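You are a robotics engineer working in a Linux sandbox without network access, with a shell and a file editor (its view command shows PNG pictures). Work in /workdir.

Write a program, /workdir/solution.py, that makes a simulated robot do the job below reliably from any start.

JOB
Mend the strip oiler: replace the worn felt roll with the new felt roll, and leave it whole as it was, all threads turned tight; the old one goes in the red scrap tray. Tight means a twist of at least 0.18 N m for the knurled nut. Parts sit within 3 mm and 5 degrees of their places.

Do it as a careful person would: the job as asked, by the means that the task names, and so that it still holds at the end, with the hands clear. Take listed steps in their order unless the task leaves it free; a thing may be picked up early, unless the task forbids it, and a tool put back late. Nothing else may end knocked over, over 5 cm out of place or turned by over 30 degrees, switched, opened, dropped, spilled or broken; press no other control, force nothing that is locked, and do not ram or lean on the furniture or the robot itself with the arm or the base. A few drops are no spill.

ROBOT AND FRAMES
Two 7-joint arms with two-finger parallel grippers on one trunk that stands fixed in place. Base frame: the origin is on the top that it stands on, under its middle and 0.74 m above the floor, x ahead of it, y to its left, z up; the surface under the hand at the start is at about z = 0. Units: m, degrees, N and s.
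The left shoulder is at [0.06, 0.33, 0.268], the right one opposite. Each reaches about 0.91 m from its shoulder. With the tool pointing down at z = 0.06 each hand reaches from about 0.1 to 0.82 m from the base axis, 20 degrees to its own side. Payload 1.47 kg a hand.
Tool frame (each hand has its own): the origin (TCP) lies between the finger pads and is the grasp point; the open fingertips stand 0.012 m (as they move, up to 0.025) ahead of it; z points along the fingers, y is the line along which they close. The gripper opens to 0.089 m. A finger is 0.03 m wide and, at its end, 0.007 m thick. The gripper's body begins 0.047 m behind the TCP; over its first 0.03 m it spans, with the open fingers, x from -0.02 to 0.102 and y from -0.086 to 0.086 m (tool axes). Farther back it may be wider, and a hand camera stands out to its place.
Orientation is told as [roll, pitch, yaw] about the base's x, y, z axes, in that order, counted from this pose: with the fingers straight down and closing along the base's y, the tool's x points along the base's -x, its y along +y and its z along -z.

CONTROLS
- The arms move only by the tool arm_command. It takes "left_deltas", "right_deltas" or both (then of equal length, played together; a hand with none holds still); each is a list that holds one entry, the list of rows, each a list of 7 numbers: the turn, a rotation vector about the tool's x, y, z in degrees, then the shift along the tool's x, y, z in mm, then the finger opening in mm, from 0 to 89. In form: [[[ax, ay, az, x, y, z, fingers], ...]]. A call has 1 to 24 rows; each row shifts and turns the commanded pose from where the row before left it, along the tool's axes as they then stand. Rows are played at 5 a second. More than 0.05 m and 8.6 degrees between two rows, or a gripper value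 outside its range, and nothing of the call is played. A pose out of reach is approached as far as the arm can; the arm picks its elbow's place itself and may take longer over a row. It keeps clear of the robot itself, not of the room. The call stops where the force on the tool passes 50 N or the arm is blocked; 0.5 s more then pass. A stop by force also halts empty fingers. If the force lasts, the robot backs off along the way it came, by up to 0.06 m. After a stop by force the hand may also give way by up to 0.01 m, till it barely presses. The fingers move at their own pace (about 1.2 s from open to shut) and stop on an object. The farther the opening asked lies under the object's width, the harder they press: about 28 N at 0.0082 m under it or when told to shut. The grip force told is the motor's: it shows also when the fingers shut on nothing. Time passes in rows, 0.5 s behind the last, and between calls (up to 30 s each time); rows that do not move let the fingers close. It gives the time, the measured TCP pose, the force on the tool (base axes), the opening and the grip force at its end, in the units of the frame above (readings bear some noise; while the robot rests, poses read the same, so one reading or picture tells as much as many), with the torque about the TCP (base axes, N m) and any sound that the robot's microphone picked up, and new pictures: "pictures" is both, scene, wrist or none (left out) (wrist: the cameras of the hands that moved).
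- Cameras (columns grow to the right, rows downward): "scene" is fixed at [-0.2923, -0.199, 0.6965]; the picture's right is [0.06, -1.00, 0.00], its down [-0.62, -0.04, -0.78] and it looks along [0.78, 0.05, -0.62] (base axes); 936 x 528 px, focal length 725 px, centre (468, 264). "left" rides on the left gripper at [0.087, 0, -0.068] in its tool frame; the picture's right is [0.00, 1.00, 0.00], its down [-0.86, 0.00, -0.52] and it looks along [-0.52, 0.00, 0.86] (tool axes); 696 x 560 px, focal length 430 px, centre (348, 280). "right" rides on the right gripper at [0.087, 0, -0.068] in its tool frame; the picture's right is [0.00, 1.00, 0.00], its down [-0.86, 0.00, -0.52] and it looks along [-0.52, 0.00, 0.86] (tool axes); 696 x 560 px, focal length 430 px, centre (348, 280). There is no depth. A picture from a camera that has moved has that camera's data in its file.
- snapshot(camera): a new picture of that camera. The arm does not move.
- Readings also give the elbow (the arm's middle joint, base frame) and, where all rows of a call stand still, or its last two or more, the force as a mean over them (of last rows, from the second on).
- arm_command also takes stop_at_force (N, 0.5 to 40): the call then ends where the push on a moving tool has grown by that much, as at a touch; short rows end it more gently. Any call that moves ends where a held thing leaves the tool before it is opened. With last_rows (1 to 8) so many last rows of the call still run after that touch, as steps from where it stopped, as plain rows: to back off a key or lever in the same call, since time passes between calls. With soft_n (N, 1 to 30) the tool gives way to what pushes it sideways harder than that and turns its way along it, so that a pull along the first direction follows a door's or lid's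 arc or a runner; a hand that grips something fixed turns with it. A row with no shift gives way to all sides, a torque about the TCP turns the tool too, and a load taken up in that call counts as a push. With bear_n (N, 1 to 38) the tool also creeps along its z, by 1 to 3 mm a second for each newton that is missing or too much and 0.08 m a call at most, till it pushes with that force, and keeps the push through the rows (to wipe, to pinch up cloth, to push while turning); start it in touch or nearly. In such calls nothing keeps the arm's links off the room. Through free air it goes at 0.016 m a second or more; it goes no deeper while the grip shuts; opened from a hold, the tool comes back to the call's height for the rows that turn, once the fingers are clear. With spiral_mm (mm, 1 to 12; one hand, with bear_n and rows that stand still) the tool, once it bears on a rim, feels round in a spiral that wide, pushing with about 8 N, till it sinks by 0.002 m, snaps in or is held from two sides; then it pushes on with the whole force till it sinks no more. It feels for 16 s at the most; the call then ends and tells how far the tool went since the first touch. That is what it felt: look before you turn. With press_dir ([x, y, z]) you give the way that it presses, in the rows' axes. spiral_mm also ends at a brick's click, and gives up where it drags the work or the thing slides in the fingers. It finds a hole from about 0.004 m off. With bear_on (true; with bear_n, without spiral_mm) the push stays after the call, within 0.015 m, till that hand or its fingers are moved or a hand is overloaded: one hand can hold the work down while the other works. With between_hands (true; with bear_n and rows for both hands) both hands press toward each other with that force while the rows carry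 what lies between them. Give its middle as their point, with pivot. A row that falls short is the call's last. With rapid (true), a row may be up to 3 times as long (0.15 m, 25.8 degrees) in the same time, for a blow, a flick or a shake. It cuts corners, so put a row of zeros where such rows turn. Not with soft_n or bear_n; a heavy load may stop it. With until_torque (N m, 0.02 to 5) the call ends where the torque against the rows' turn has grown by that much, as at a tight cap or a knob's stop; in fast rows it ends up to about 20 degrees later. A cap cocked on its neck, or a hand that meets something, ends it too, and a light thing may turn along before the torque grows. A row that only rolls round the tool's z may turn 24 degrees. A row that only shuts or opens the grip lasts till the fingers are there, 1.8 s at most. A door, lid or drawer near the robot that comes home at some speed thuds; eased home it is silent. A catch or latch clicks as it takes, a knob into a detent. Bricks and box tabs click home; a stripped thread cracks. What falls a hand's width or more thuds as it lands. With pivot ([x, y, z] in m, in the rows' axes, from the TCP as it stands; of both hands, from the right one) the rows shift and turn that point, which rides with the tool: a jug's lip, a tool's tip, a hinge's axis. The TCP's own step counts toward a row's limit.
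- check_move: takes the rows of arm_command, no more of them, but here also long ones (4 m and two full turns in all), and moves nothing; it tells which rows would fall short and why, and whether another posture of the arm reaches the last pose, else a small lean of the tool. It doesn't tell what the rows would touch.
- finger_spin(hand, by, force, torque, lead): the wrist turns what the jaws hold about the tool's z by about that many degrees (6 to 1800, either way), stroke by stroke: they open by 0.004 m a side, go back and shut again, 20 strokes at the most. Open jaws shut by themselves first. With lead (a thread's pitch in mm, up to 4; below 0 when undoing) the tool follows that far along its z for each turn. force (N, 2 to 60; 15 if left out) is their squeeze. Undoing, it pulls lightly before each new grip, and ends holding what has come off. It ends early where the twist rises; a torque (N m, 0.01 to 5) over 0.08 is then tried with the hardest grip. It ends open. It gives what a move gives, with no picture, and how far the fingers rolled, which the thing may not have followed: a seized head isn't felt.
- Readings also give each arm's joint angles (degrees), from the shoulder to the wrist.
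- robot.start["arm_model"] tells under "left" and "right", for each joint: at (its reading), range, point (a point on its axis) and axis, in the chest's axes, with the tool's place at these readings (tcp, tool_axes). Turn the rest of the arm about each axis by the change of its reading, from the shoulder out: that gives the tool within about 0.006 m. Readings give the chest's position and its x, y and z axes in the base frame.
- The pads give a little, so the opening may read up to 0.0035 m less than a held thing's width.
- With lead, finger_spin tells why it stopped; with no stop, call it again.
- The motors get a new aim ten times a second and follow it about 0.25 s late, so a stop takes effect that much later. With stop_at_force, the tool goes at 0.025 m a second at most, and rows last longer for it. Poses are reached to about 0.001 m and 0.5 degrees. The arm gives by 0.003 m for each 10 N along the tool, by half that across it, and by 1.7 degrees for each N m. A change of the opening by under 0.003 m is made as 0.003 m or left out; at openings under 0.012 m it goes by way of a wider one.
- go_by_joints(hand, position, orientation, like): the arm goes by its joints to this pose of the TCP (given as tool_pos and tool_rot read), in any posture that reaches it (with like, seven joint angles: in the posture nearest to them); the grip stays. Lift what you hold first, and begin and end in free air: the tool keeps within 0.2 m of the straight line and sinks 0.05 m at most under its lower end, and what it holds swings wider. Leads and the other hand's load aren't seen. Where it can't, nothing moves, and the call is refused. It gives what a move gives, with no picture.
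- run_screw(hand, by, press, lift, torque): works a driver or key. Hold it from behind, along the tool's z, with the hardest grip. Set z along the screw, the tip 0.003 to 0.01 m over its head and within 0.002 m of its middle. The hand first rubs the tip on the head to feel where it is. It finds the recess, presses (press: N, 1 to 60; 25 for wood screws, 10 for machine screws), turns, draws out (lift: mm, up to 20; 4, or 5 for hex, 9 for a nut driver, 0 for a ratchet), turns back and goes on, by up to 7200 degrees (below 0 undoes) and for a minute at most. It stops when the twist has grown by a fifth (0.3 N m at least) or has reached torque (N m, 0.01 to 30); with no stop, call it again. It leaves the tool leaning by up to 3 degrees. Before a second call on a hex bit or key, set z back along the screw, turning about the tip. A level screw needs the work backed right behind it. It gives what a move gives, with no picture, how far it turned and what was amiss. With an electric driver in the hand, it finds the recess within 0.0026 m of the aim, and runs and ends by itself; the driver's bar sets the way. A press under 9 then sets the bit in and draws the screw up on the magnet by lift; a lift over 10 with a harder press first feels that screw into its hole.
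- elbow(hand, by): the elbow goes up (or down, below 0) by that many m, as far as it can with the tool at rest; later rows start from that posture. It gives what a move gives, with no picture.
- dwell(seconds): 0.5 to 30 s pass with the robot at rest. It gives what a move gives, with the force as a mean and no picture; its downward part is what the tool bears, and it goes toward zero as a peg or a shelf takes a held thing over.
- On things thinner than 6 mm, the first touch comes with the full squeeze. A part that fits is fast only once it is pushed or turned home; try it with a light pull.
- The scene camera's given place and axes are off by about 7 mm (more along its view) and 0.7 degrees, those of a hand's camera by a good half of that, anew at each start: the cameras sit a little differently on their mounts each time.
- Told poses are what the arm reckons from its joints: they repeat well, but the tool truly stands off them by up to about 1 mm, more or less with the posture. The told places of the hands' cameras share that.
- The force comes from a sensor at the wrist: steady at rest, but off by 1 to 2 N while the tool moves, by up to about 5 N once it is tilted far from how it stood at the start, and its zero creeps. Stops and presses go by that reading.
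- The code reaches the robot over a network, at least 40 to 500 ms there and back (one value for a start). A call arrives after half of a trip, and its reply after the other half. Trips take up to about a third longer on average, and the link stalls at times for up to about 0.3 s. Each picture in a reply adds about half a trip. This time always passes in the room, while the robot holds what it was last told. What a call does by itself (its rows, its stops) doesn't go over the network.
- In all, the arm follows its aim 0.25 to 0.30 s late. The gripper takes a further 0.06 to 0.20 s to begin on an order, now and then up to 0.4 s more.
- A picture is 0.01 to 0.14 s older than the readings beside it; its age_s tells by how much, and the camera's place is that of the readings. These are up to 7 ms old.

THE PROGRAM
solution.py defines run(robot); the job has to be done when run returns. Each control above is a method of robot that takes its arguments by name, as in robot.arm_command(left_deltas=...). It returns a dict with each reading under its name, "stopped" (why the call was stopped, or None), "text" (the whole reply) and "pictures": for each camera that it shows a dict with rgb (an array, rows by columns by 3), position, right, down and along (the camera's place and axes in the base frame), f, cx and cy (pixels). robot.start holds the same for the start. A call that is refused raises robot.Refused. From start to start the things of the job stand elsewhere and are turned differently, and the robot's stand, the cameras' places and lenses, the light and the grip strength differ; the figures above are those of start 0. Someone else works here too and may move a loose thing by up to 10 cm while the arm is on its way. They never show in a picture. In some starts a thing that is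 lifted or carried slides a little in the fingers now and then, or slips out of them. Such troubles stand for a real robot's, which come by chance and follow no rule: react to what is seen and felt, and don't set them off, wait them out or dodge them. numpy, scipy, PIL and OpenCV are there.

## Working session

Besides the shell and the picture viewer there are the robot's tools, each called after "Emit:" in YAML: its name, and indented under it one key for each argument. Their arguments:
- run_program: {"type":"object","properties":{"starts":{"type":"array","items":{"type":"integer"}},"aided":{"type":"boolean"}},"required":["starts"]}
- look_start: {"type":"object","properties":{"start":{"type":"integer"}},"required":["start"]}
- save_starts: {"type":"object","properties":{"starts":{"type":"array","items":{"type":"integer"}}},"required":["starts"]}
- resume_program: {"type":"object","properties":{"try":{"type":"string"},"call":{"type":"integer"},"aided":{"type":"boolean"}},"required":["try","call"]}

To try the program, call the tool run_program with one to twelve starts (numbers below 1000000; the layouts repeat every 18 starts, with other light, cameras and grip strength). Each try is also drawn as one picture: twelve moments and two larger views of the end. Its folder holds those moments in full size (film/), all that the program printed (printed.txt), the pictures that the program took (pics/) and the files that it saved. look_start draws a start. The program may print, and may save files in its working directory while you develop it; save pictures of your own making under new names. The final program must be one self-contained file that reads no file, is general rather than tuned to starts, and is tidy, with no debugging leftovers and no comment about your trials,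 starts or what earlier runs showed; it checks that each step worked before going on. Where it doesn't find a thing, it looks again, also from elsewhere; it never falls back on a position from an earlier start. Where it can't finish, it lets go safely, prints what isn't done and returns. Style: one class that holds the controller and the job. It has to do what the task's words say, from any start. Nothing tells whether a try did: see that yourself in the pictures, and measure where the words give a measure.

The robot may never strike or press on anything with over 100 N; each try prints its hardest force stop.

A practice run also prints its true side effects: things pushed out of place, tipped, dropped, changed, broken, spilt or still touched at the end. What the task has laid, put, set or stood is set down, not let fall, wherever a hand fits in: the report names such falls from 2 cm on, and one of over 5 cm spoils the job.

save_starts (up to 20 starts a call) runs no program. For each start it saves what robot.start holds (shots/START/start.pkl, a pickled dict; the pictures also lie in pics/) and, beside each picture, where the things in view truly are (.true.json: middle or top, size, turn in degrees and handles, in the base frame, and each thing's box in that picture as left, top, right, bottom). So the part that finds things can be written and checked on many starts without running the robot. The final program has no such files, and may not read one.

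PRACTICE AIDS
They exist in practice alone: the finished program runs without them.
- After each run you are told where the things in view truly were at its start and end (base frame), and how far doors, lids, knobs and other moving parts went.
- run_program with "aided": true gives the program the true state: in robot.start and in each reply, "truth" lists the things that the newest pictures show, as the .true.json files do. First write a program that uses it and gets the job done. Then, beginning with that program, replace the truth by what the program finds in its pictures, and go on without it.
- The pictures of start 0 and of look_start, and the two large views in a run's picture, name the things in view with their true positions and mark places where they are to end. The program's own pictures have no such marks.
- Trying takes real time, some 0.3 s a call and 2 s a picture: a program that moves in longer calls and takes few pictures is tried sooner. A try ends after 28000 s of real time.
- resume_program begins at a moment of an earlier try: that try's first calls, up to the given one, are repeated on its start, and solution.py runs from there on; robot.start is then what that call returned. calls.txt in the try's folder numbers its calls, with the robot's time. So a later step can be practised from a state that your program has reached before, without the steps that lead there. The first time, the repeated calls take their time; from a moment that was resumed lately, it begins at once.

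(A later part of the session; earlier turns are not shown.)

```bash
cd /workdir; ls; ls dev dev/src runs; cat dev/src/p1_geometry.py
```

```text
dev
pics
runs
shots
solution.py
start0
view
dev:
base.py
cal0.npy
collect.py
devlib.py
mont.py
mont2.py
src
t1.py
t2.py
t3.py
t4.py
t5.py
t6.py
tile.py
util.py

dev/src:
p1_geometry.py
p2_vision.py
p3_motion.py
p4_ctrl.py

runs:
002_start0
003_start0
004_start0
005_start0
006_start0
009_start0
009_start1
009_start2
009_start3
009_start4
009_start5
009_start6
009_start7
009_start8
"""Mend the strip oiler: change its felt roll and close it up again.

Every thing of the job is modelled as a few blocks and rods. The same models serve to find the
things in the hand cameras' pictures and to keep the hands clear of them.
"""
from collections import namedtuple
from functools import lru_cache
from itertools import product

import cv2
import numpy as np
from scipy.optimize import least_squares
from scipy.spatial.transform import Rotation

MM = 1e-3
UP = np.array([0.0, 0.0, 1.0])


# ---------------------------------------------------------------------------------------------
# Poses (4 x 4 matrices; metres and degrees)
# ---------------------------------------------------------------------------------------------

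def frame(at=(0, 0, 0), yaw=0.0, pitch=0.0, roll=0.0):
    pose = np.eye(4)
    pose[:3, :3] = Rotation.from_euler("xyz", [roll, pitch, yaw], degrees=True).as_matrix()
    pose[:3, 3] = at
    return pose


def nudge(shift, rotvec):
    pose = np.eye(4)
    pose[:3, :3] = cv2.Rodrigues(np.array(rotvec, float))[0]
    pose[:3, 3] = shift
    return pose


def inverse(pose):
    back = np.eye(4)
    back[:3, :3] = pose[:3, :3].T
    back[:3, 3] = -pose[:3, :3].T @ pose[:3, 3]
    return back


def apply(pose, points):
    return np.asarray(points) @ pose[:3, :3].T + pose[:3, 3]


def shifted(pose, by):
    moved = pose.copy()
    moved[:3, 3] += by
    return moved


def unit(vectors):
    return vectors / np.maximum(np.linalg.norm(vectors, axis=-1, keepdims=True), 1e-12)


def angle(a, b):
    return float(np.degrees(np.arccos(np.clip(np.dot(unit(a), unit(b)), -1, 1))))


def distance(a, b):
    return float(np.linalg.norm(a[:3, 3] - b[:3, 3]))


def turn_between(a, b):
    return float(np.degrees(Rotation.from_matrix(a[:3, :3].T @ b[:3, :3]).magnitude()))


def yaw_of(pose):
    return float(np.degrees(np.arctan2(pose[1, 0], pose[0, 0])))


DOWN = np.diag([-1.0, 1.0, -1.0, 1.0])


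def hanging(at, yaw):
    """Tool pose with the fingers straight down and the camera looking toward yaw."""
    return frame(at, yaw) @ DOWN


# ---------------------------------------------------------------------------------------------
# Shapes (given in mm)
# ---------------------------------------------------------------------------------------------

Solid = namedtuple("Solid", "paint round pose half")


def block(paint, x, y, z):
    low, high = np.sort(np.array([x, y, z], float), axis=1).T * MM
    return Solid(paint, False, frame((low + high) / 2), (high - low) / 2)


def rod(paint, radius, span, at=(0, 0), lying=False):
    """A cylinder along z through (x, y) = at, or lying along x through (y, z) = at."""
    middle = sum(span) / 2
    centre = (middle, *at) if lying else (*at, middle)
    half = np.array([radius, radius, abs(span[1] - span[0]) / 2]) * MM
    return Solid(paint, True, frame(np.array(centre) * MM, pitch=90 if lying else 0), half)


def placed(shape, pose):
    return [solid._replace(pose=pose @ solid.pose) for solid in shape]


def roll_shape(felt):
    return [rod(felt, 18, (-29.5, 29.5), lying=True),
            rod("trim", 12, (-31.5, 31.5), lying=True),
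            rod("steel", 4.5, (-42, 42), lying=True)]


# The oiler's own axes: x along the bridge toward the stud, z up from the bench.
OILER = [block("green", (-90, 90), (-50, 50), (0, 12)),
         block("white", (-40, 40), (-46, -30), (12, 12.4)),
         rod("trim", 18, (-29.5, 29.5), (0, 33), lying=True),
         rod("steel", 4, (90, 108), (-50, 0)),
         rod("steel", 4, (90, 114), (50, 0)),
         *[rod("steel", 6, (12, 18), (78 * a, 38 * b)) for a in (-1, 1) for b in (-1, 1)],
         *[block("green", (33 * a, 60 * a), (-22, 22), (12, 64)) for a in (-1, 1)],
         *[block("green", (43.5 * a, 60 * a), (-22, 22), (64, 90)) for a in (-1, 1)],
         *[block("green", (33 * a, 43.5 * a), (5.3 * b, 22 * b), (64, 90))
           for a in (-1, 1) for b in (-1, 1)]]
BRIDGE = [block("warm", (-62, 62), (-20, 20), (-5, 5)), rod("warm", 14, (8, 43))]
NUT = [rod("warm", 13, (-4, 8)), rod("trim", 9, (-8, -4))]
TRAY = [block("red", (-75, 75), (-55, 55), (0, 4)),
        *[block("red", (70 * a, 75 * a), (-55, 55), (0, 30)) for a in (-1, 1)],
        *[block("red", (-75, 75), (50 * a, 55 * a), (0, 30)) for a in (-1, 1)]]
REST = [block("brown", (-55, 55), (-30, 30), (0, 6)),
        *[block("brown", (32 * a, 44 * a), (-16, 16), (6, 34)) for a in (-1, 1)]]
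LEAFLET = [*placed([block("white", (-210, 210), (0, 3), (0, 305))], frame((0, -0.0965, 0), roll=-30)),
           block("card", (-210, 210), (-94, 96), (0, 3)),
           *placed([block("card", (-125, 125), (3, 90), (60, 200))], frame((0, -0.0965, 0), roll=-30))]
TRUNK = [rod("robot", 58, (0, 120)), rod("robot", 28, (120, 900), (-20, 0)),
         block("robot", (-120, 50), (-35, 35), (50, 120)),
         *[rod("robot", 65, (0, 330), (60, 330 * a)) for a in (-1, 1)]]

SHAPES = {"oiler": OILER, "bridge": BRIDGE, "nut": NUT, "tray": TRAY, "rest": REST,
          "leaflet": LEAFLET, "new roll": roll_shape("white"), "worn roll": roll_shape("dark")}
SEATS = {"bridge": frame((0, 0, 0.095)), "nut": frame((0.05, 0, 0.108)),
         "new roll": frame((0, 0, 0.069)), "worn roll": frame((0, 0, 0.069))}


def gap_to(solids, points):
    """Signed distance from each point to the nearest of the solids."""
    gap = np.full(points.shape[:-1], np.inf)
    for solid in solids:
        local = np.abs(apply(inverse(solid.pose), points))
        if solid.round:
            local = np.stack([np.hypot(local[..., 0], local[..., 1]), local[..., 2]], -1)
        beyond = local - (solid.half[1:] if solid.round else solid.half)
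        gap = np.minimum(gap, np.linalg.norm(np.maximum(beyond, 0), axis=-1)
                         + np.minimum(beyond.max(-1), 0))
    return gap


def ray_entry(solid, eye, points):
    """How far along each ray from eye (0) to a point (1) it enters the solid; inf for a miss."""
    back = inverse(solid.pose)
    start = apply(back, eye)
    way = apply(back, points) - start
    way = np.where(np.abs(way) < 1e-12, 1e-12, way)
    a, b = (-solid.half - start) / way, (solid.half - start) / way
    near, far = np.minimum(a, b).max(1), np.maximum(a, b).min(1)
    if solid.round:
        square = (way[:, :2] ** 2).sum(1)
        middle = -(way[:, :2] @ start[:2]) / square
        spread = middle ** 2 - (start[:2] @ start[:2] - solid.half[0] ** 2) / square
        near = np.where(spread > 0, np.maximum(near, middle - np.sqrt(np.abs(spread))), np.inf)
        far = np.minimum(far, middle + np.sqrt(np.abs(spread)))
    return np.where((near < far) & (far > 0), near, np.inf)


def in_sight(solids, eye, points, slack=0.0):
    """Which points none of the solids hides from eye; slack is a share of the ray's length."""
    seen = np.ones(len(points), bool)
    for solid in solids:
        seen &= ray_entry(solid, eye, points) > 1 - slack
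    return seen


def outline(solid, eye, spacing):
    """Points on the solid's outline as seen from eye, and the outline's direction at each."""
    x, y, z = local = apply(inverse(solid.pose), eye)
    half = solid.half
    points, ways = [np.zeros((0, 3))], [np.zeros((0, 3))]

    def add_line(through, axis):
        count = int(2 * half[axis] / spacing)
        way = np.eye(3)[axis]
        places = (np.arange(count) - (count - 1) / 2) * spacing
        points.append(through + places[:, None] * way)
        ways.append(np.tile(way, (count, 1)))

    if solid.round:
        radius = half[0]
        bearings = np.linspace(0, 2 * np.pi, max(12, int(2 * np.pi * radius / spacing)), endpoint=False)
        ring = np.stack([np.cos(bearings), np.sin(bearings), 0 * bearings], 1)
        for end in (-1, 1):
            rim = ring[(ring @ local > radius) != (end * z > half[2])]
            points.append(rim * radius + end * half[2] * UP)
            ways.append(np.cross(UP, rim))
        if np.hypot(x, y) > radius:
            for side in (-1, 1):
                bearing = np.arctan2(y, x) + side * np.arccos(radius / np.hypot(x, y))
                add_line(radius * np.array([np.cos(bearing), np.sin(bearing), 0]), 2)
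    else:
        for axis, sign_a, sign_b in product(range(3), (-1, 1), (-1, 1)):
            a, b = (axis + 1) % 3, (axis + 2) % 3
            if (sign_a * local[a] > half[a]) != (sign_b * local[b] > half[b]):
                corner = np.zeros(3)
                corner[[a, b]] = sign_a * half[a], sign_b * half[b]
                add_line(corner, axis)
    return apply(solid.pose, np.vstack(points)), np.vstack(ways) @ solid.pose[:3, :3].T


def skin(solids, spacing):
    """Points spread over the solids' surfaces, with their outward normals."""
    points, normals = [], []
    for solid in solids:
        ticks = [np.linspace(-1, 1, max(2, int(np.ceil(2 * half / spacing)) + 1)) for half in solid.half]
        cube = np.array(list(product(*ticks)))
        cube = cube[np.abs(cube).max(1) > 0.999]
        normal = np.where(np.abs(cube) > 0.999, cube, 0)
        if solid.round:
            cube[:, :2] = unit(cube[:, :2]) * np.abs(cube[:, :2]).max(1, keepdims=True)
            normal[:, :2] = cube[:, :2] * np.any(normal[:, :2], axis=1, keepdims=True)
        points.append(apply(solid.pose, cube * solid.half))
        normals.append(unit(normal) @ solid.pose[:3, :3].T)
    return np.vstack(points), np.vstack(normals)


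# ---------------------------------------------------------------------------------------------
# The robot's own shape and reach
# ---------------------------------------------------------------------------------------------

SHOULDERS = {"left": np.array([0.06, 0.33, 0.268]), "right": np.array([0.06, -0.33, 0.268])}
UPPER_ARM, FOREARM, WRIST_BACK, WRIST_ASIDE = 0.298, 0.351, 0.247, 0.076
CAMERA_AT, CAMERA_ALONG = np.array([0.087, 0, -0.068]), np.array([-0.5175, 0, 0.8557])


def fingertip(opening):
    """How far the fingertips stand ahead of the TCP at this opening (both in mm)."""
    return float(np.sqrt(55 ** 2 - (opening / 2 - 9) ** 2)) - 30


def hand_shape(opening):
    """The fingers, gripper body and camera in the tool's frame at this opening (mm)."""
    tip, pad = fingertip(opening), opening / 2
    shape = [block("robot", (-22, 22), (-52, 52), (-47, -80)),
             block("robot", (-32, 32), (-50, 50), (-80, -150)),
             block("robot", (-56, -30), (-20, 20), (-80, -126)),
             block("robot", (30, 116), (-17, 17), (-72, -104)),
             block("robot", (76, 104), (-17, 17), (-54, -72)),
             rod("robot", 42, (-150, -290))]
    knuckle = 72 + (opening - 46) / 3
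    for side in (-1, 1):
        def span(inner, outer):
            return side * inner, side * outer
        shape += [block("robot", (-16, 16), span(pad, pad + 7.5), (tip, tip - 40)),
                  block("robot", (-8, 8), span(pad, pad + 15), (tip - 11, tip - 40)),
                  block("robot", (-16, 16), span(pad + 1, pad + 21), (tip - 40, tip - 62)),
                  block("robot", (-8, 8), span(pad + 1, pad + 37), (tip - 54, tip - 70)),
                  block("robot", (-8, 8), span(50, knuckle), (tip - 66, tip - 90))]
    return shape


def arm_posture(hand, tool):
    """Wrist and elbow places with the elbow up, and the wrist's distance from the shoulder."""
    shoulder, along = SHOULDERS[hand], tool[:3, 2]
    wrist = tool[:3, 3] - WRIST_BACK * along
    outward = (wrist - shoulder) * [1, 1, 0]
    wrist = wrist - WRIST_ASIDE * unit(outward - (outward @ along) * along)
    span = float(np.linalg.norm(wrist - shoulder))
    toward = (wrist - shoulder) / span
    ahead = (span ** 2 + UPPER_ARM ** 2 - FOREARM ** 2) / (2 * span)
    rise = np.sqrt(max(UPPER_ARM ** 2 - ahead ** 2, 0))
    aloft = unit(np.cross(toward, np.cross(UP, outward)))
    return wrist, shoulder + ahead * toward + rise * aloft, span


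def bearing_of(hand, point):
    x, y, _ = point - SHOULDERS[hand]
    return float(np.degrees(np.arctan2(y, x)))


def heading_and_lean(tool):
    """Split a tool's orientation into its yaw and its lean (a rotation vector after the yaw)."""
    x, y, z, w = Rotation.from_matrix((tool @ DOWN)[:3, :3]).as_quat()
    yaw = float(np.degrees(2 * np.arctan2(z, w)))
    return yaw, Rotation.from_matrix((frame(yaw=-yaw) @ tool @ DOWN)[:3, :3]).as_rotvec()


def wrist_turn(hand, tool):
    """The tool's yaw counted from the arm's bearing; the last joint ends near 0 and 360."""
    return (heading_and_lean(tool)[0] - bearing_of(hand, tool[:3, 3])) % 360


def ease_of(hand, tool):
    """1 where the arm takes this pose with room to spare, 0 at its limits, below 0 beyond."""
    span, turn = arm_posture(hand, tool)[2], wrist_turn(hand, tool)
    return min(1.0, (span - 0.15) / 0.06, (0.625 - span) / 0.10, (min(turn, 360 - turn) - 12) / 40)
```

```bash
cd /workdir/dev; cat src/p2_vision.py
```

```text
# ---------------------------------------------------------------------------------------------
# Pictures
# ---------------------------------------------------------------------------------------------

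# told: the camera's pose as the robot gives it; pose: the same, corrected for its mount.
View = namedtuple("View", "hand told pose focal centre colour paints robot")
Fit = namedtuple("Fit", "pose support count")
NO_FIT = Fit(None, 0.0, 0)
OUTLINED = ("warm", "red", "brown", "white", "green", "dark")

# How far a fit may shift (m) and turn (degrees) a thing along and about its own x, y and z.
STANDING = (0.02, 0.02, 0, 0, 0, 15)
FREE = (0.02, 0.02, 0.02, 15, 15, 15)


def ramp(values, zero, one):
    return np.clip((values - zero) / (one - zero), 0, 1)


def bench_colour(rgb):
    """The commonest grey-green of the picture, which serves as its white balance."""
    pixels = cv2.resize(rgb, None, fx=1 / 8, fy=1 / 8, interpolation=cv2.INTER_AREA).reshape(-1, 3) + 1.0
    pixels = pixels[(pixels[:, 1] > 30) & (pixels[:, 1] < 185)]
    red, green, blue = np.log(pixels).T
    tint, warmth = green - (red + blue) / 2, red - blue
    counts, tints, warmths = np.histogram2d(tint, warmth, (30, 40), ((0.01, 0.31), (-0.3, 0.5)))
    counts = cv2.GaussianBlur(counts, (0, 0), 1.2)
    # Paper under a green cast is told from the bench by the still greener bench beside it.
    merit = counts[:16] - 3 * counts[9:25]
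    i, j = np.unravel_index(merit.argmax(), merit.shape)
    near = (np.abs(tint - tints[i] - 0.005) < 0.025) & (np.abs(warmth - warmths[j] - 0.01) < 0.06)
    return np.median(pixels[near], axis=0) if near.sum() > 20 else np.array([86.0, 90.0, 79.0])


def paints_of(colour):
    """For each kind of surface, how much each pixel looks like it (0 to 1)."""
    red, light, blue = np.moveaxis(np.log(cv2.GaussianBlur(colour, (0, 0), 0.9) + 0.03), -1, 0)
    red, blue = red - light, blue - light
    plain = ramp(red, 0.04, 0.08) * ramp(red, 0.30, 0.22) * ramp(blue, -0.20, -0.11)
    return {"warm": ramp(blue, -0.32, -0.50) * ramp(red, 0.0, 0.08) * ramp(red + blue, 0.45, 0.2),
            "red": ramp(red, 0.50, 0.72) * ramp(red + blue, 0.25, 0.5),
            "brown": ramp(red, 0.18, 0.26) * ramp(red, 0.55, 0.45) * ramp(blue, -0.1, -0.18)
            * ramp(blue, -0.58, -0.44),
            "white": np.maximum(plain * ramp(light, -0.35, -0.05),
                                ramp(light, 0.5, 0.65) * ramp(blue, -0.2, -0.11)),
            "dark": plain * ramp(light, 0.0, -0.25),
            "green": ramp(red, -0.08, -0.17),
            "bench": ramp(np.hypot(red, blue), 0.10, 0.06) * ramp(light, -1.1, -0.8) * ramp(light, 0.65, 0.5)}


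def make_view(hand, picture, mount, robot):
    told = np.eye(4)
    axes = np.column_stack([picture[axis] for axis in ("right", "down", "along")])
    told[:3, :3] = Rotation.from_matrix(axes).as_matrix()
    told[:3, 3] = picture["position"]
    colour = (picture["rgb"] / bench_colour(picture["rgb"])).astype(np.float32)
    return View(hand, told, told @ mount, picture["f"], np.array([picture["cx"], picture["cy"]]) - 0.5,
                colour, paints_of(colour), robot)


def project(view, points):
    local = apply(inverse(view.pose), points)
    return view.centre + view.focal * local[..., :2] / np.maximum(local[..., 2:], 1e-3)


def pixel_rays(view, pixels):
    """A point on each pixel's line of sight, at unit depth."""
    return apply(view.pose, np.column_stack([(pixels - view.centre) / view.focal, np.ones(len(pixels))]))


def sample(image, pixels):
    pixels = np.clip(pixels, -100, 3000).astype(np.float32)
    return cv2.remap(image, pixels[..., 0], pixels[..., 1], cv2.INTER_LINEAR)


def uncovered(view, solids):
    """The part of the picture (1) that neither the robot nor the solids cover."""
    mask = np.ones(view.colour.shape[:2], np.uint8)
    for solid in [*view.robot, *solids]:
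        points = skin([solid], max(solid.half.max() / 3, 0.01))[0]
        points = points[apply(inverse(view.pose), points)[:, 2] > 0.02]
        if len(points) > 2:
            cv2.fillConvexPoly(mask, cv2.convexHull(project(view, points).round().astype(np.int32)), 0)
    return cv2.erode(mask, np.ones((5, 5), np.uint8)).astype(np.float32)


def grid(area, cell):
    xs, ys = (np.arange(low, high, cell) for low, high in area)
    return np.stack([*np.meshgrid(xs, ys), np.zeros((len(ys), len(xs)))], -1)


def paint_at(views, masks, paint, points):
    """What each view shows of a paint at the points; nan where it doesn't show them."""
    layers = []
    for view, mask in zip(views, masks):
        pixels = project(view, points)
        layers.append(np.where(sample(mask, pixels) > 0.9, sample(view.paints[paint], pixels), np.nan))
    return np.ma.masked_invalid(layers)


def likely_poses(shape, rest, cuts, views, masks, area, cell, count):
    """Poses, best first, at which the shape's level cuts (paint, height) agree with the views.

    The shape lies as in the pose rest, and is shifted over the bench and turned about the vertical.
    """
    solids = placed(shape, rest)
    cells = grid(area, cell)
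    size = max(np.linalg.norm(solid.pose[:2, 3]) + np.linalg.norm(solid.half) for solid in solids)
    rim = max(2 * cell, 0.15 * size)
    radius = int((size + 2 * rim) / cell) + 1
    patch = grid([(-radius * cell, (radius + 0.5) * cell)] * 2, cell)
    maps, kernels = [], []
    for paint, height in cuts:
        shown = paint_at(views, masks, paint, cells + height * UP)
        maps.append(((shown.mean(0) + shown.min(0)) / 2).filled(0).astype(np.float32))
        gap = gap_to([solid for solid in solids if solid.paint == paint], patch + height * UP)
        inside = (gap < cell / 2).astype(np.uint8)
        away = cv2.distanceTransform(1 - inside, cv2.DIST_L2, 3) * cell
        around = (away > rim) & (away < 2 * rim)
        kernels.append((inside / max(inside.sum(), 1) - 0.7 * around / max(around.sum(), 1)).astype(np.float32))
    yaws = np.arange(0, 360, 10)
    scores = np.zeros((len(yaws), *cells.shape[:2]), np.float32)
    for score, yaw in zip(scores, yaws):
        turn = cv2.getRotationMatrix2D((radius, radius), -float(yaw), 1)
        for shown, kernel in zip(maps, kernels):
            score += cv2.filter2D(shown, -1, cv2.warpAffine(kernel, turn, kernel.shape),
                                  borderType=cv2.BORDER_CONSTANT) / len(cuts)
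    found = []
    for _ in range(count):
        k, i, j = np.unravel_index(scores.argmax(), scores.shape)
        if scores[k, i, j] < 0.12:
            break
        found.append((float(scores[k, i, j]), frame(cells[i, j], yaws[k]) @ rest))
        alike = np.abs((yaws - yaws[k] + 180) % 360 - 180) < 25
        near = np.linalg.norm(cells - cells[i, j], axis=-1) < 0.4 * size
        scores[alike[:, None, None] & near] = -1
    return found


def outline_matches(view, shape, pose, others, reach):
    """Pair points of the thing's outline with the edges within reach pixels of them.

    Gives the points (in the thing's axes), the edges' pixels and normals, and how many points
    should be in sight.
    """
    eye, solids = view.pose[:3, 3], placed(shape, pose)
    spacing = max(5 * np.linalg.norm(pose[:3, 3] - eye) / view.focal, 0.0015)
    parts = [(index, *outline(solid, eye, spacing)) for index, solid in enumerate(solids)
             if solid.paint in OUTLINED]
    owner = np.concatenate([np.full(len(points), index) for index, points, _ in parts])
    points, ways = (np.vstack([part[k] for part in parts]) for k in (1, 2))
    outward = unit(np.cross(points - eye, ways))
    centres = np.array([solid.pose[:3, 3] for solid in solids])[owner]
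    outward *= np.sign(((points - centres) * outward).sum(1))[:, None]
    pixels = project(view, points)
    normals = unit(project(view, points + MM * outward) - pixels)
    size = np.array(view.colour.shape[1::-1])
    keep = np.all((pixels > 8) & (pixels < size - 8), axis=1) & (apply(inverse(view.pose), points)[:, 2] > 0.03)
    owner, points, pixels, normals = owner[keep], points[keep], pixels[keep], normals[keep]
    if len(points):
        # An edge shows only where the thing's paint lies inside it and something else behind it.
        scene = [*solids, *others, *view.robot]
        paints = np.array([solid.paint for solid in scene])
        depth = apply(inverse(view.pose), points)[:, 2]
        inner, outer = (np.array([ray_entry(solid, eye, rays) for solid in scene])
                        for rays in (pixel_rays(view, pixels + side * 3 * normals) for side in (-1, 1)))
        behind = np.isinf(outer.min(0)) | ((paints[outer.argmin(0)] != paints[owner])
                                           & (outer.min(0) > depth - 0.006))
        keep = (inner.argmin(0) == owner) & np.isfinite(inner.min(0)) & behind
        owner, points, pixels, normals = owner[keep], points[keep], pixels[keep], normals[keep]
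    if not len(points):
        return points, pixels, normals, 0

    steps = np.arange(-reach - 4, reach + 4.01, 0.5)
    lines = pixels[:, None] + steps[:, None] * normals[:, None]
    likeness = np.zeros(lines.shape[:2], np.float32)
    for paint in set(paints[owner]):
        likeness[paints[owner] == paint] = sample(view.paints[paint], lines[paints[owner] == paint])
    likeness = cv2.blur(likeness, (3, 1))
    drop = likeness[:, 3:-13] - likeness[:, 13:-3]
    aside = 0.8 * normals[:, None, ::-1] * [1, -1]
    colours = sum(sample(view.colour, lines + side * aside) for side in (-1, 0, 1))
    slope = np.linalg.norm(colours[:, 10:-6] - colours[:, 6:-10], axis=-1)
    slope /= slope.max(1, keepdims=True) + 1e-6
    best = (drop * (0.5 + 0.5 * slope) * (1 - 0.3 * (steps[8:-8] / reach) ** 2)).argmax(1)
    rows = np.arange(len(best))[:, None]
    window = colours[rows, best[:, None] + np.arange(3, 14)]
    change = window[:, -1] - window[:, 0]
    weight = np.maximum((np.diff(window, axis=1) * change[:, None]).sum(-1), 0) ** 2
    offset = steps[best + 8] + (weight * np.arange(-2.25, 2.3, 0.5)).sum(1) / (weight.sum(1) + 1e-9)
    found = drop[rows[:, 0], best] > 0.3
    return (apply(inverse(pose), points[found]), (pixels + offset[:, None] * normals)[found],
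            normals[found], len(points))


def fit(shape, pose, views, others, freedom=STANDING, reaches=(14, 7, 3), with_mount=False):
    """Move the thing until its outline lies on the pictures' edges.

    With with_mount, the mount of the camera that took the views is fitted too and given as well.
    """
    scale = np.array([*freedom[:3], *np.radians(freedom[3:]), *[0.005] * 3, *[0.01] * 3])
    loose = scale * np.repeat([1, with_mount], 6) > 0
    guess, first_mount = np.zeros(loose.sum()), inverse(views[0].told) @ views[0].pose

    def unpack(values):
        full = np.zeros(12)
        full[loose] = values * scale[loose]
        mount = first_mount @ nudge(full[6:9], full[9:])
        moved = [view._replace(pose=view.told @ mount) for view in views] if with_mount else views
        return pose @ nudge(full[:3], full[3:6]), moved, mount

    def misses(values):
        thing, moved, _ = unpack(values)
        return np.concatenate([((project(view, apply(thing, points)) - pixels) * normals).sum(1)
                               for view, (points, pixels, normals, _) in zip(moved, matches)])

    for reach in reaches:
        thing, moved, _ = unpack(guess)
        matches = [outline_matches(view, shape, thing, others, reach) for view in moved]
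        if sum(len(match[0]) for match in matches) < 8:
            return (NO_FIT, first_mount) if with_mount else NO_FIT
        guess = least_squares(lambda values: np.concatenate([misses(values), values]), guess,
                              loss="cauchy", f_scale=reach / 5, max_nfev=12).x
    thing, _, mount = unpack(guess)
    count = sum(match[3] for match in matches)
    result = Fit(thing, float((np.abs(misses(guess)) < reaches[-1] / 2).sum() / count), count)
    return (result, mount) if with_mount else result
```

```bash
cd /workdir/dev; cat src/p3_motion.py src/p4_ctrl.py; cat devlib.py collect.py
```

```text
# ---------------------------------------------------------------------------------------------
# Paths
# ---------------------------------------------------------------------------------------------

def line(start, goal, stride, turn=7.5):
    """Poses from start (left out) straight to goal, turning the short way round."""
    count = int(max(1, np.ceil(distance(start, goal) / stride), np.ceil(turn_between(start, goal) / turn)))
    way, spin = goal[:3, 3] - start[:3, 3], Rotation.from_matrix(start[:3, :3].T @ goal[:3, :3]).as_rotvec()
    return [shifted(start @ nudge((0, 0, 0), share * spin), share * way)
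            for share in np.arange(1, count + 1) / count]


def sweep(hand, start, start_turn, goal, bow, stride):
    """Poses from start (left out) to goal that keep the last joint off its ends.

    With bow 0 the way is straight; with bow 1 it goes round the shoulder.
    """
    shoulder, ends = SHOULDERS[hand] * [1, 1, 0], []
    for pose, turn in ((start, start_turn), (goal, wrist_turn(hand, goal))):
        at, bearing = pose[:3, 3], bearing_of(hand, pose[:3, 3])
        ends.append(np.array([*at, np.hypot(*(at - shoulder)[:2]), bearing, bearing + turn,
                              *heading_and_lean(pose)[1]]))
    change = np.abs(ends[1] - ends[0])
    length = np.linalg.norm([change[2], change[3], max(ends[0][3], ends[1][3]) * np.radians(change[4])])
    count = int(max(1, np.ceil(length / stride),
                    np.ceil(np.hypot(change[5], np.degrees(np.linalg.norm(change[6:]))) / 7.5)))
    poses = []
    for share in np.arange(1, count + 1) / count:
        x, y, z, radius, bearing, yaw, *lean = ends[0] + share * (ends[1] - ends[0])
        round_about = shoulder + apply(frame(yaw=bearing), [radius, 0, z])
        at = (1 - bow) * np.array([x, y, z]) + bow * round_about
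        poses.append(frame(at, yaw) @ nudge((0, 0, 0), lean) @ DOWN)
    return poses


def arm_points(hand, tool, elbow=None):
    """Points along the middle of the forearm and, with the elbow given, of the upper arm too."""
    wrist, raised_elbow, _ = arm_posture(hand, tool)
    if elbow is None:
        return np.linspace(wrist, raised_elbow, 7)
    return np.vstack([np.linspace(wrist, elbow, 5), np.linspace(elbow, SHOULDERS[hand], 4)[1:]])


@lru_cache(maxsize=None)
def hand_points(opening):
    """Points on the hand, and the room that each needs for the hand between them to stay clear."""
    points, room = [], []
    for solid in hand_shape(opening):
        spacing = float(np.clip(1.2 * solid.half.min(), 0.006, 0.022))
        points.append(skin([solid], spacing)[0])
        room.append(np.full(len(points[-1]), 0.5 * (spacing - 0.006)))
    return np.vstack(points), np.concatenate(room)


def least_gap(solids, points, room, enough):
    """The least gap (up to enough) between the solids and points that need the given room."""
    least = enough
    for solid in solids:
        reach = np.abs(solid.pose[:3, :3]) @ solid.half + enough + room.max()
        near = np.all(np.abs(points - solid.pose[:3, 3]) < reach, axis=1)
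        if near.any():
            least = min(least, float((gap_to([solid], points[near]) - room[near]).min()))
    return least


# ---------------------------------------------------------------------------------------------
# The controller and the job
# ---------------------------------------------------------------------------------------------

HANDS = ("right", "left")
OTHER = {"left": "right", "right": "left"}
OUTWARD = {"left": 1, "right": -1}
WIDE_OPEN = 89
HIGH = 0.41
WORK_AREA = ((0.0, 0.85), (-0.65, 0.6))


class OilerMender:
    """Sees, moves and does the job; steps that go wrong raise RuntimeError and are tried anew."""

    def __init__(self, robot):
        self.robot = robot
        self.now = dict(robot.start)
        self.opening = dict.fromkeys(HANDS, WIDE_OPEN)
        self.mount = dict.fromkeys(HANDS, np.eye(4))
        self.oiler_for = {}     # the oiler's pose as each calibrated hand reckons it
        self.where = {}         # poses of the things that are in no hand
        self.held = None        # name of the part in the working hand
        self.in_tool = None     # its pose in that hand's tool frame
        self.hand = None        # the working hand
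        self.wide_views = []

    # ---- readings and plain moves -----------------------------------------------------------

    def call(self, control, **arguments):
        reply = getattr(self.robot, control)(**arguments)
        self.now.update(reply)
        return reply

    def tool(self, hand):
        roll, pitch, yaw = self.now[f"{hand}_tool_rot"]
        return frame(self.now[f"{hand}_tool_pos"], yaw, pitch, roll) @ DOWN

    def width(self, hand):
        return self.now[f"{hand}_grip_width"] / MM

    def turn_now(self, hand):
        """The wrist's turn, on the same side of the last joint's gap as the joint itself."""
        turn = wrist_turn(hand, self.tool(hand))
        by_joint = 180 + OUTWARD[hand] * self.now[f"{hand}_joint angles"][6]
        return turn + 360 * round((by_joint - turn) / 360)

    def play(self, hand, poses, **options):
        """Take the tool through the poses; gives why it was stopped, or None."""
        rows, last = [], self.tool(hand)
        for pose in poses:
            step = inverse(last) @ pose
            turn = np.degrees(Rotation.from_matrix(step[:3, :3]).as_rotvec())
            rows.append([float(value) for value in (*turn, *step[:3, 3] / MM, self.opening[hand])])
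            last = pose
        for first in range(0, len(rows), 24):
            reply = self.call("arm_command", **{f"{hand}_deltas": [rows[first:first + 24]]}, **options)
            self.check_hold(hand)
            if reply["stopped"]:
                return reply["stopped"]
        return None

    def check_hold(self, hand):
        if self.held and hand == self.hand and self.opening[hand] == 0:
            if self.width(hand) < GRIPS[self.held].width - 6:
                name, self.held = self.held, None
                self.where[name] = self.tool(hand) @ self.in_tool
                raise RuntimeError(f"the {name} slipped out of the fingers")

    def follow(self, hand, poses, **options):
        """Like play, but the last pose has to be reached."""
        stopped = self.play(hand, poses, **options)
        if distance(self.tool(hand), poses[-1]) > 0.006 or turn_between(self.tool(hand), poses[-1]) > 3:
            raise RuntimeError(f"the {hand} hand fell short ({stopped or 'out of reach'})")

    def slide(self, hand, goal, stride=0.03, **options):
        self.follow(hand, line(self.tool(hand), goal, stride), **options)

    def settle(self, hand, goal):
        """Take out what is left of the way to goal."""
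        for _ in range(4):
            if distance(self.tool(hand), goal) < 0.00035 and turn_between(self.tool(hand), goal) < 0.3:
                break
            self.slide(hand, goal)

    def fingers(self, hand, opening):
        self.opening[hand] = opening
        self.call("arm_command", **{f"{hand}_deltas": [[[0, 0, 0, 0, 0, 0, float(opening)]]]})

    # ---- keeping clear ----------------------------------------------------------------------

    def things(self, but=()):
        return [solid for name, pose in self.where.items() if name not in but
                for solid in placed(SHAPES[name], pose)]

    def arm_solids(self, hand):
        tool, cube = self.tool(hand), block("robot", (-55, 55), (-55, 55), (-55, 55))
        links = arm_points(hand, tool, np.array(self.now[f"{hand}_elbow"]))
        return placed(hand_shape(self.width(hand)), tool) + [cube._replace(pose=frame(at)) for at in links]

    def clearance(self, hand, poses, opening, but=(), load=None, other_arm=True, enough=0.03):
        """The least gap that the hand, its forearm and a load (name, pose in the tool) keep."""
        points, room = hand_points(round(opening))
        if load:
            carried = apply(load[1], skin(SHAPES[load[0]], 0.008)[0])
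            points, room = np.vstack([points, carried]), np.concatenate([room, np.zeros(len(carried))])
        points = np.vstack([apply(pose, points) for pose in poses])
        room = np.tile(room, len(poses))
        forearm = np.vstack([arm_points(hand, pose) for pose in poses])
        solids = self.things(but) + TRUNK[:3] + (self.arm_solids(OTHER[hand]) if other_arm else [])
        return min(float(points[:, 2].min()) if "bench" not in but else enough,
                   least_gap(solids + TRUNK[3:], points, room, enough),
                   least_gap(solids, forearm, np.full(len(forearm), 0.055), enough))

    def route(self, hand, goal, other_arm=True):
        """The lowest clear way to goal, as legs: up, across and down."""
        start, opening = self.tool(hand), self.width(hand)
        load = (self.held, self.in_tool) if self.held and hand == self.hand else None

        def gap(poses):
            return self.clearance(hand, poses, opening, load=load, other_arm=other_arm)

        need = min(0.02, gap([start]) - 0.002, gap([goal]) - 0.002)
        least_ease = min(0.0, ease_of(hand, start) - 0.1, ease_of(hand, goal) - 0.1)
        floor = max(start[2, 3], goal[2, 3])
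        for height in [floor, *(z for z in (0.14, 0.18, 0.22, 0.27, 0.33, HIGH) if z > floor + 0.015)]:
            over_start, over_goal = (shifted(pose, (height - pose[2, 3]) * UP) for pose in (start, goal))
            for bow in (0, 1):
                legs = [line(start, over_start, 0.03) if height > start[2, 3] + 0.004 else [],
                        sweep(hand, over_start, self.turn_now(hand), over_goal, bow, 0.035),
                        line(over_goal, goal, 0.03) if height > goal[2, 3] + 0.004 else []]
                poses = [pose for leg in legs for pose in leg]
                if all(ease_of(hand, pose) > least_ease for pose in poses) and gap(poses) >= need:
                    return [leg for leg in legs if leg]
        return None

    def travel(self, hand, goal):
        legs = self.route(hand, goal)
        if legs is None and self.route(hand, goal, other_arm=False):
            self.stand_aside(OTHER[hand], far=True)
            legs = self.route(hand, goal)
        if legs is None:
            raise RuntimeError(f"no clear way for the {hand} hand")
        for leg in legs:
            self.follow(hand, leg)
            if self.now[f"{hand}_elbow"][2] < arm_posture(hand, self.tool(hand))[1][2] - 0.025:
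                self.call("elbow", hand=hand, by=0.3)
                self.check_hold(hand)

    def stand_aside(self, hand, far=False):
        """Raise an idle hand and draw it back to its own side."""
        bearing = OUTWARD[hand] * (75 if far else 25)
        at = SHOULDERS[hand] * [1, 1, 0] + apply(frame(yaw=bearing), [0.3, 0, HIGH])
        if np.linalg.norm(self.tool(hand)[:3, 3] - at) > 0.02 and (
                far or OUTWARD[hand] * bearing_of(hand, self.tool(hand)[:3, 3]) < 70):
            goal = hanging(at, bearing + float(np.clip(self.turn_now(hand), 60, 300)))
            legs = self.route(hand, goal)
            if legs is None:
                raise RuntimeError(f"the {hand} hand cannot stand aside")
            for leg in legs:
                self.follow(hand, leg)

    # ---- looking ----------------------------------------------------------------------------

    def look(self, hand):
        picture = self.call("snapshot", camera=hand)["pictures"][hand]
        self.check_hold(hand)
        fingers = placed(hand_shape(self.width(hand))[6:], self.tool(hand))
        return make_view(hand, picture, self.mount[hand], fingers + self.arm_solids(OTHER[hand]) + TRUNK)

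    def vantage(self, hand, target, turn, span):
        """A clear pose from which the camera sees target, about span away, at about this wrist turn."""
        for farther, aside in product((0, 0.04, 0.08, 0.13, 0.2), (0, 20, -20, 40, -40)):
            tool = hanging((0, 0, 0), bearing_of(hand, target) + turn + aside)
            tool[:3, 3] = target - apply(tool, CAMERA_AT + (span + farther) * CAMERA_ALONG)
            if ease_of(hand, tool) > 0.15 and self.clearance(hand, [tool], WIDE_OPEN, other_arm=False) > 0.025:
                return tool
        return None

    def look_around(self, hand, target, turns, span):
        """Views of target from several sides, beginning with the side nearest to the hand's turn."""
        if self.opening[hand] != WIDE_OPEN and not (self.held and hand == self.hand):
            self.fingers(hand, WIDE_OPEN)
        views = []
        for turn in sorted(turns, reverse=self.turn_now(hand) > np.mean(turns)):
            pose = self.vantage(hand, target, turn, span)
            if pose is not None:
                self.travel(hand, pose)
                views.append(self.look(hand))
        return views

    def survey(self, stations):
        """Wide views of the bench from high up; stations are (x, y, yaw) as for the left hand."""
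        for hand in HANDS:
            self.slide(hand, shifted(self.tool(hand), max(HIGH - self.tool(hand)[2, 3], 0) * UP))
        views = []
        for hand in HANDS:
            self.stand_aside(OTHER[hand])
            self.fingers(hand, WIDE_OPEN)
            for x, y, yaw in stations:
                self.travel(hand, hanging((x, OUTWARD[hand] * y, HIGH), OUTWARD[hand] * yaw))
                views.append(self.look(hand))
        return views


# ======== development harness (not part of the final program) ========
import pickle, traceback, time
def true_poses(things):
    P = {}
    t = {x['name']: x for x in things}
    for k, n in (('tray', 'red scrap tray'), ('rest', 'roll rest'), ('leaflet', 'leaflet')):
        if n in t: P[k] = frame((*t[n]['centre'][:2], 0), t[n]['yaw'])
    for k, n in (('new roll', 'new felt roll'), ('worn roll', 'worn felt roll'), ('nut', 'knurled nut')):
        if n in t: P[k] = frame(t[n]['centre'], t[n]['yaw'])
    if 'oiler bridge' in t: P['bridge'] = frame(np.array(t['oiler bridge']['centre']) - [0, 0, .019], t['oiler bridge']['yaw'])
    return P

class Dev(OilerMender):
    def __init__(s, robot):
        s.truth = {}; s.raw = {}; s.nview = 0; s.ncall = 0
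        super().__init__(robot)
        s.take(robot.start)
    def take(s, r):
        for t in r.get('truth') or []:
            o = s.raw.get(t['name'])
            if o and 'centre' in t and t['name'] != {'nut': 'knurled nut', 'bridge': 'oiler bridge', 'new roll': 'new felt roll', 'worn roll': 'worn felt roll'}.get(s.held) and np.linalg.norm(np.array(t['centre']) - o['centre']) > .003:
                print('      TRUTH', t['name'], t['centre'], t['yaw'], t['tilt'])
            s.raw[t['name']] = t
        s.truth.update(true_poses(r.get('truth') or []))
    def call(s, control, **a):
        r = super().call(control, **a); s.take(r); s.ncall += 1
        h = a.get('hand') or a.get('camera') or ('left' if 'left_deltas' in a else 'right')
        n = s.now; rows = a.get(h + '_deltas')
        opt = {k: v for k, v in a.items() if not k.endswith('deltas') and k not in ('hand', 'camera')}
        extra = {k: v for k, v in r.items() if not k.startswith(('left', 'right', 'chest')) and k not in ('text', 'pictures', 'truth', 'time_s', 'stopped')}
        if control != 'snapshot':
            print(f"   .{s.ncall} t{n['time_s']} {control[:6]} {h[0]} n{len(rows[0]) if rows else ''} {opt or ''}", n[h + '_tool_pos'], n[h + '_tool_rot'], 'F', n[h + '_ft_force'], 'M', n[h + '_moment'], 'w', n[h + '_grip_width'], n[h + '_finger_force'], 'q', [round(q) for q in n[h + '_joint angles']], str(r.get('stopped') or '')[:130], extra or '')
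        return r
    def look(s, hand):
        v = super().look(hand); s.nview += 1
        pickle.dump(dict(hand=hand, picture=s.now['pictures'][hand], mount=s.mount[hand], robot=[tuple(x) for x in v.robot], tool=s.tool(hand), width=s.width(hand), truth=dict(s.raw), where=dict(s.where), held=s.held, in_tool=s.in_tool, call=s.ncall), open(f'view{s.nview:03d}.pkl', 'wb'))
        print(f'   .{s.ncall} view {s.nview}')
        return v

GRIPS={}
def run(robot):
    m = Dev(robot)
    m.survey([(0.27, 0.2, 0), (0.42, 0.22, -90), (0.5, 0.1, -175)])
    m.where = dict(m.truth); m.where['oiler'] = m.truth['bridge'] @ inverse(SEATS['bridge'])
    c = m.where['oiler'][:3, 3]
    h = max(HANDS, key=lambda h: ease_of(h, hanging(c + .08 * UP, bearing_of(h, c) + 180)) - .5 * np.linalg.norm(c - SHOULDERS[h]))
    m.stand_aside(OTHER[h])
    m.look_around(h, c + .08 * UP, (50, 135, 225, 310), .22)
    m.look_around(h, m.where['new roll'][:3, 3], (120, 240), .25)
```

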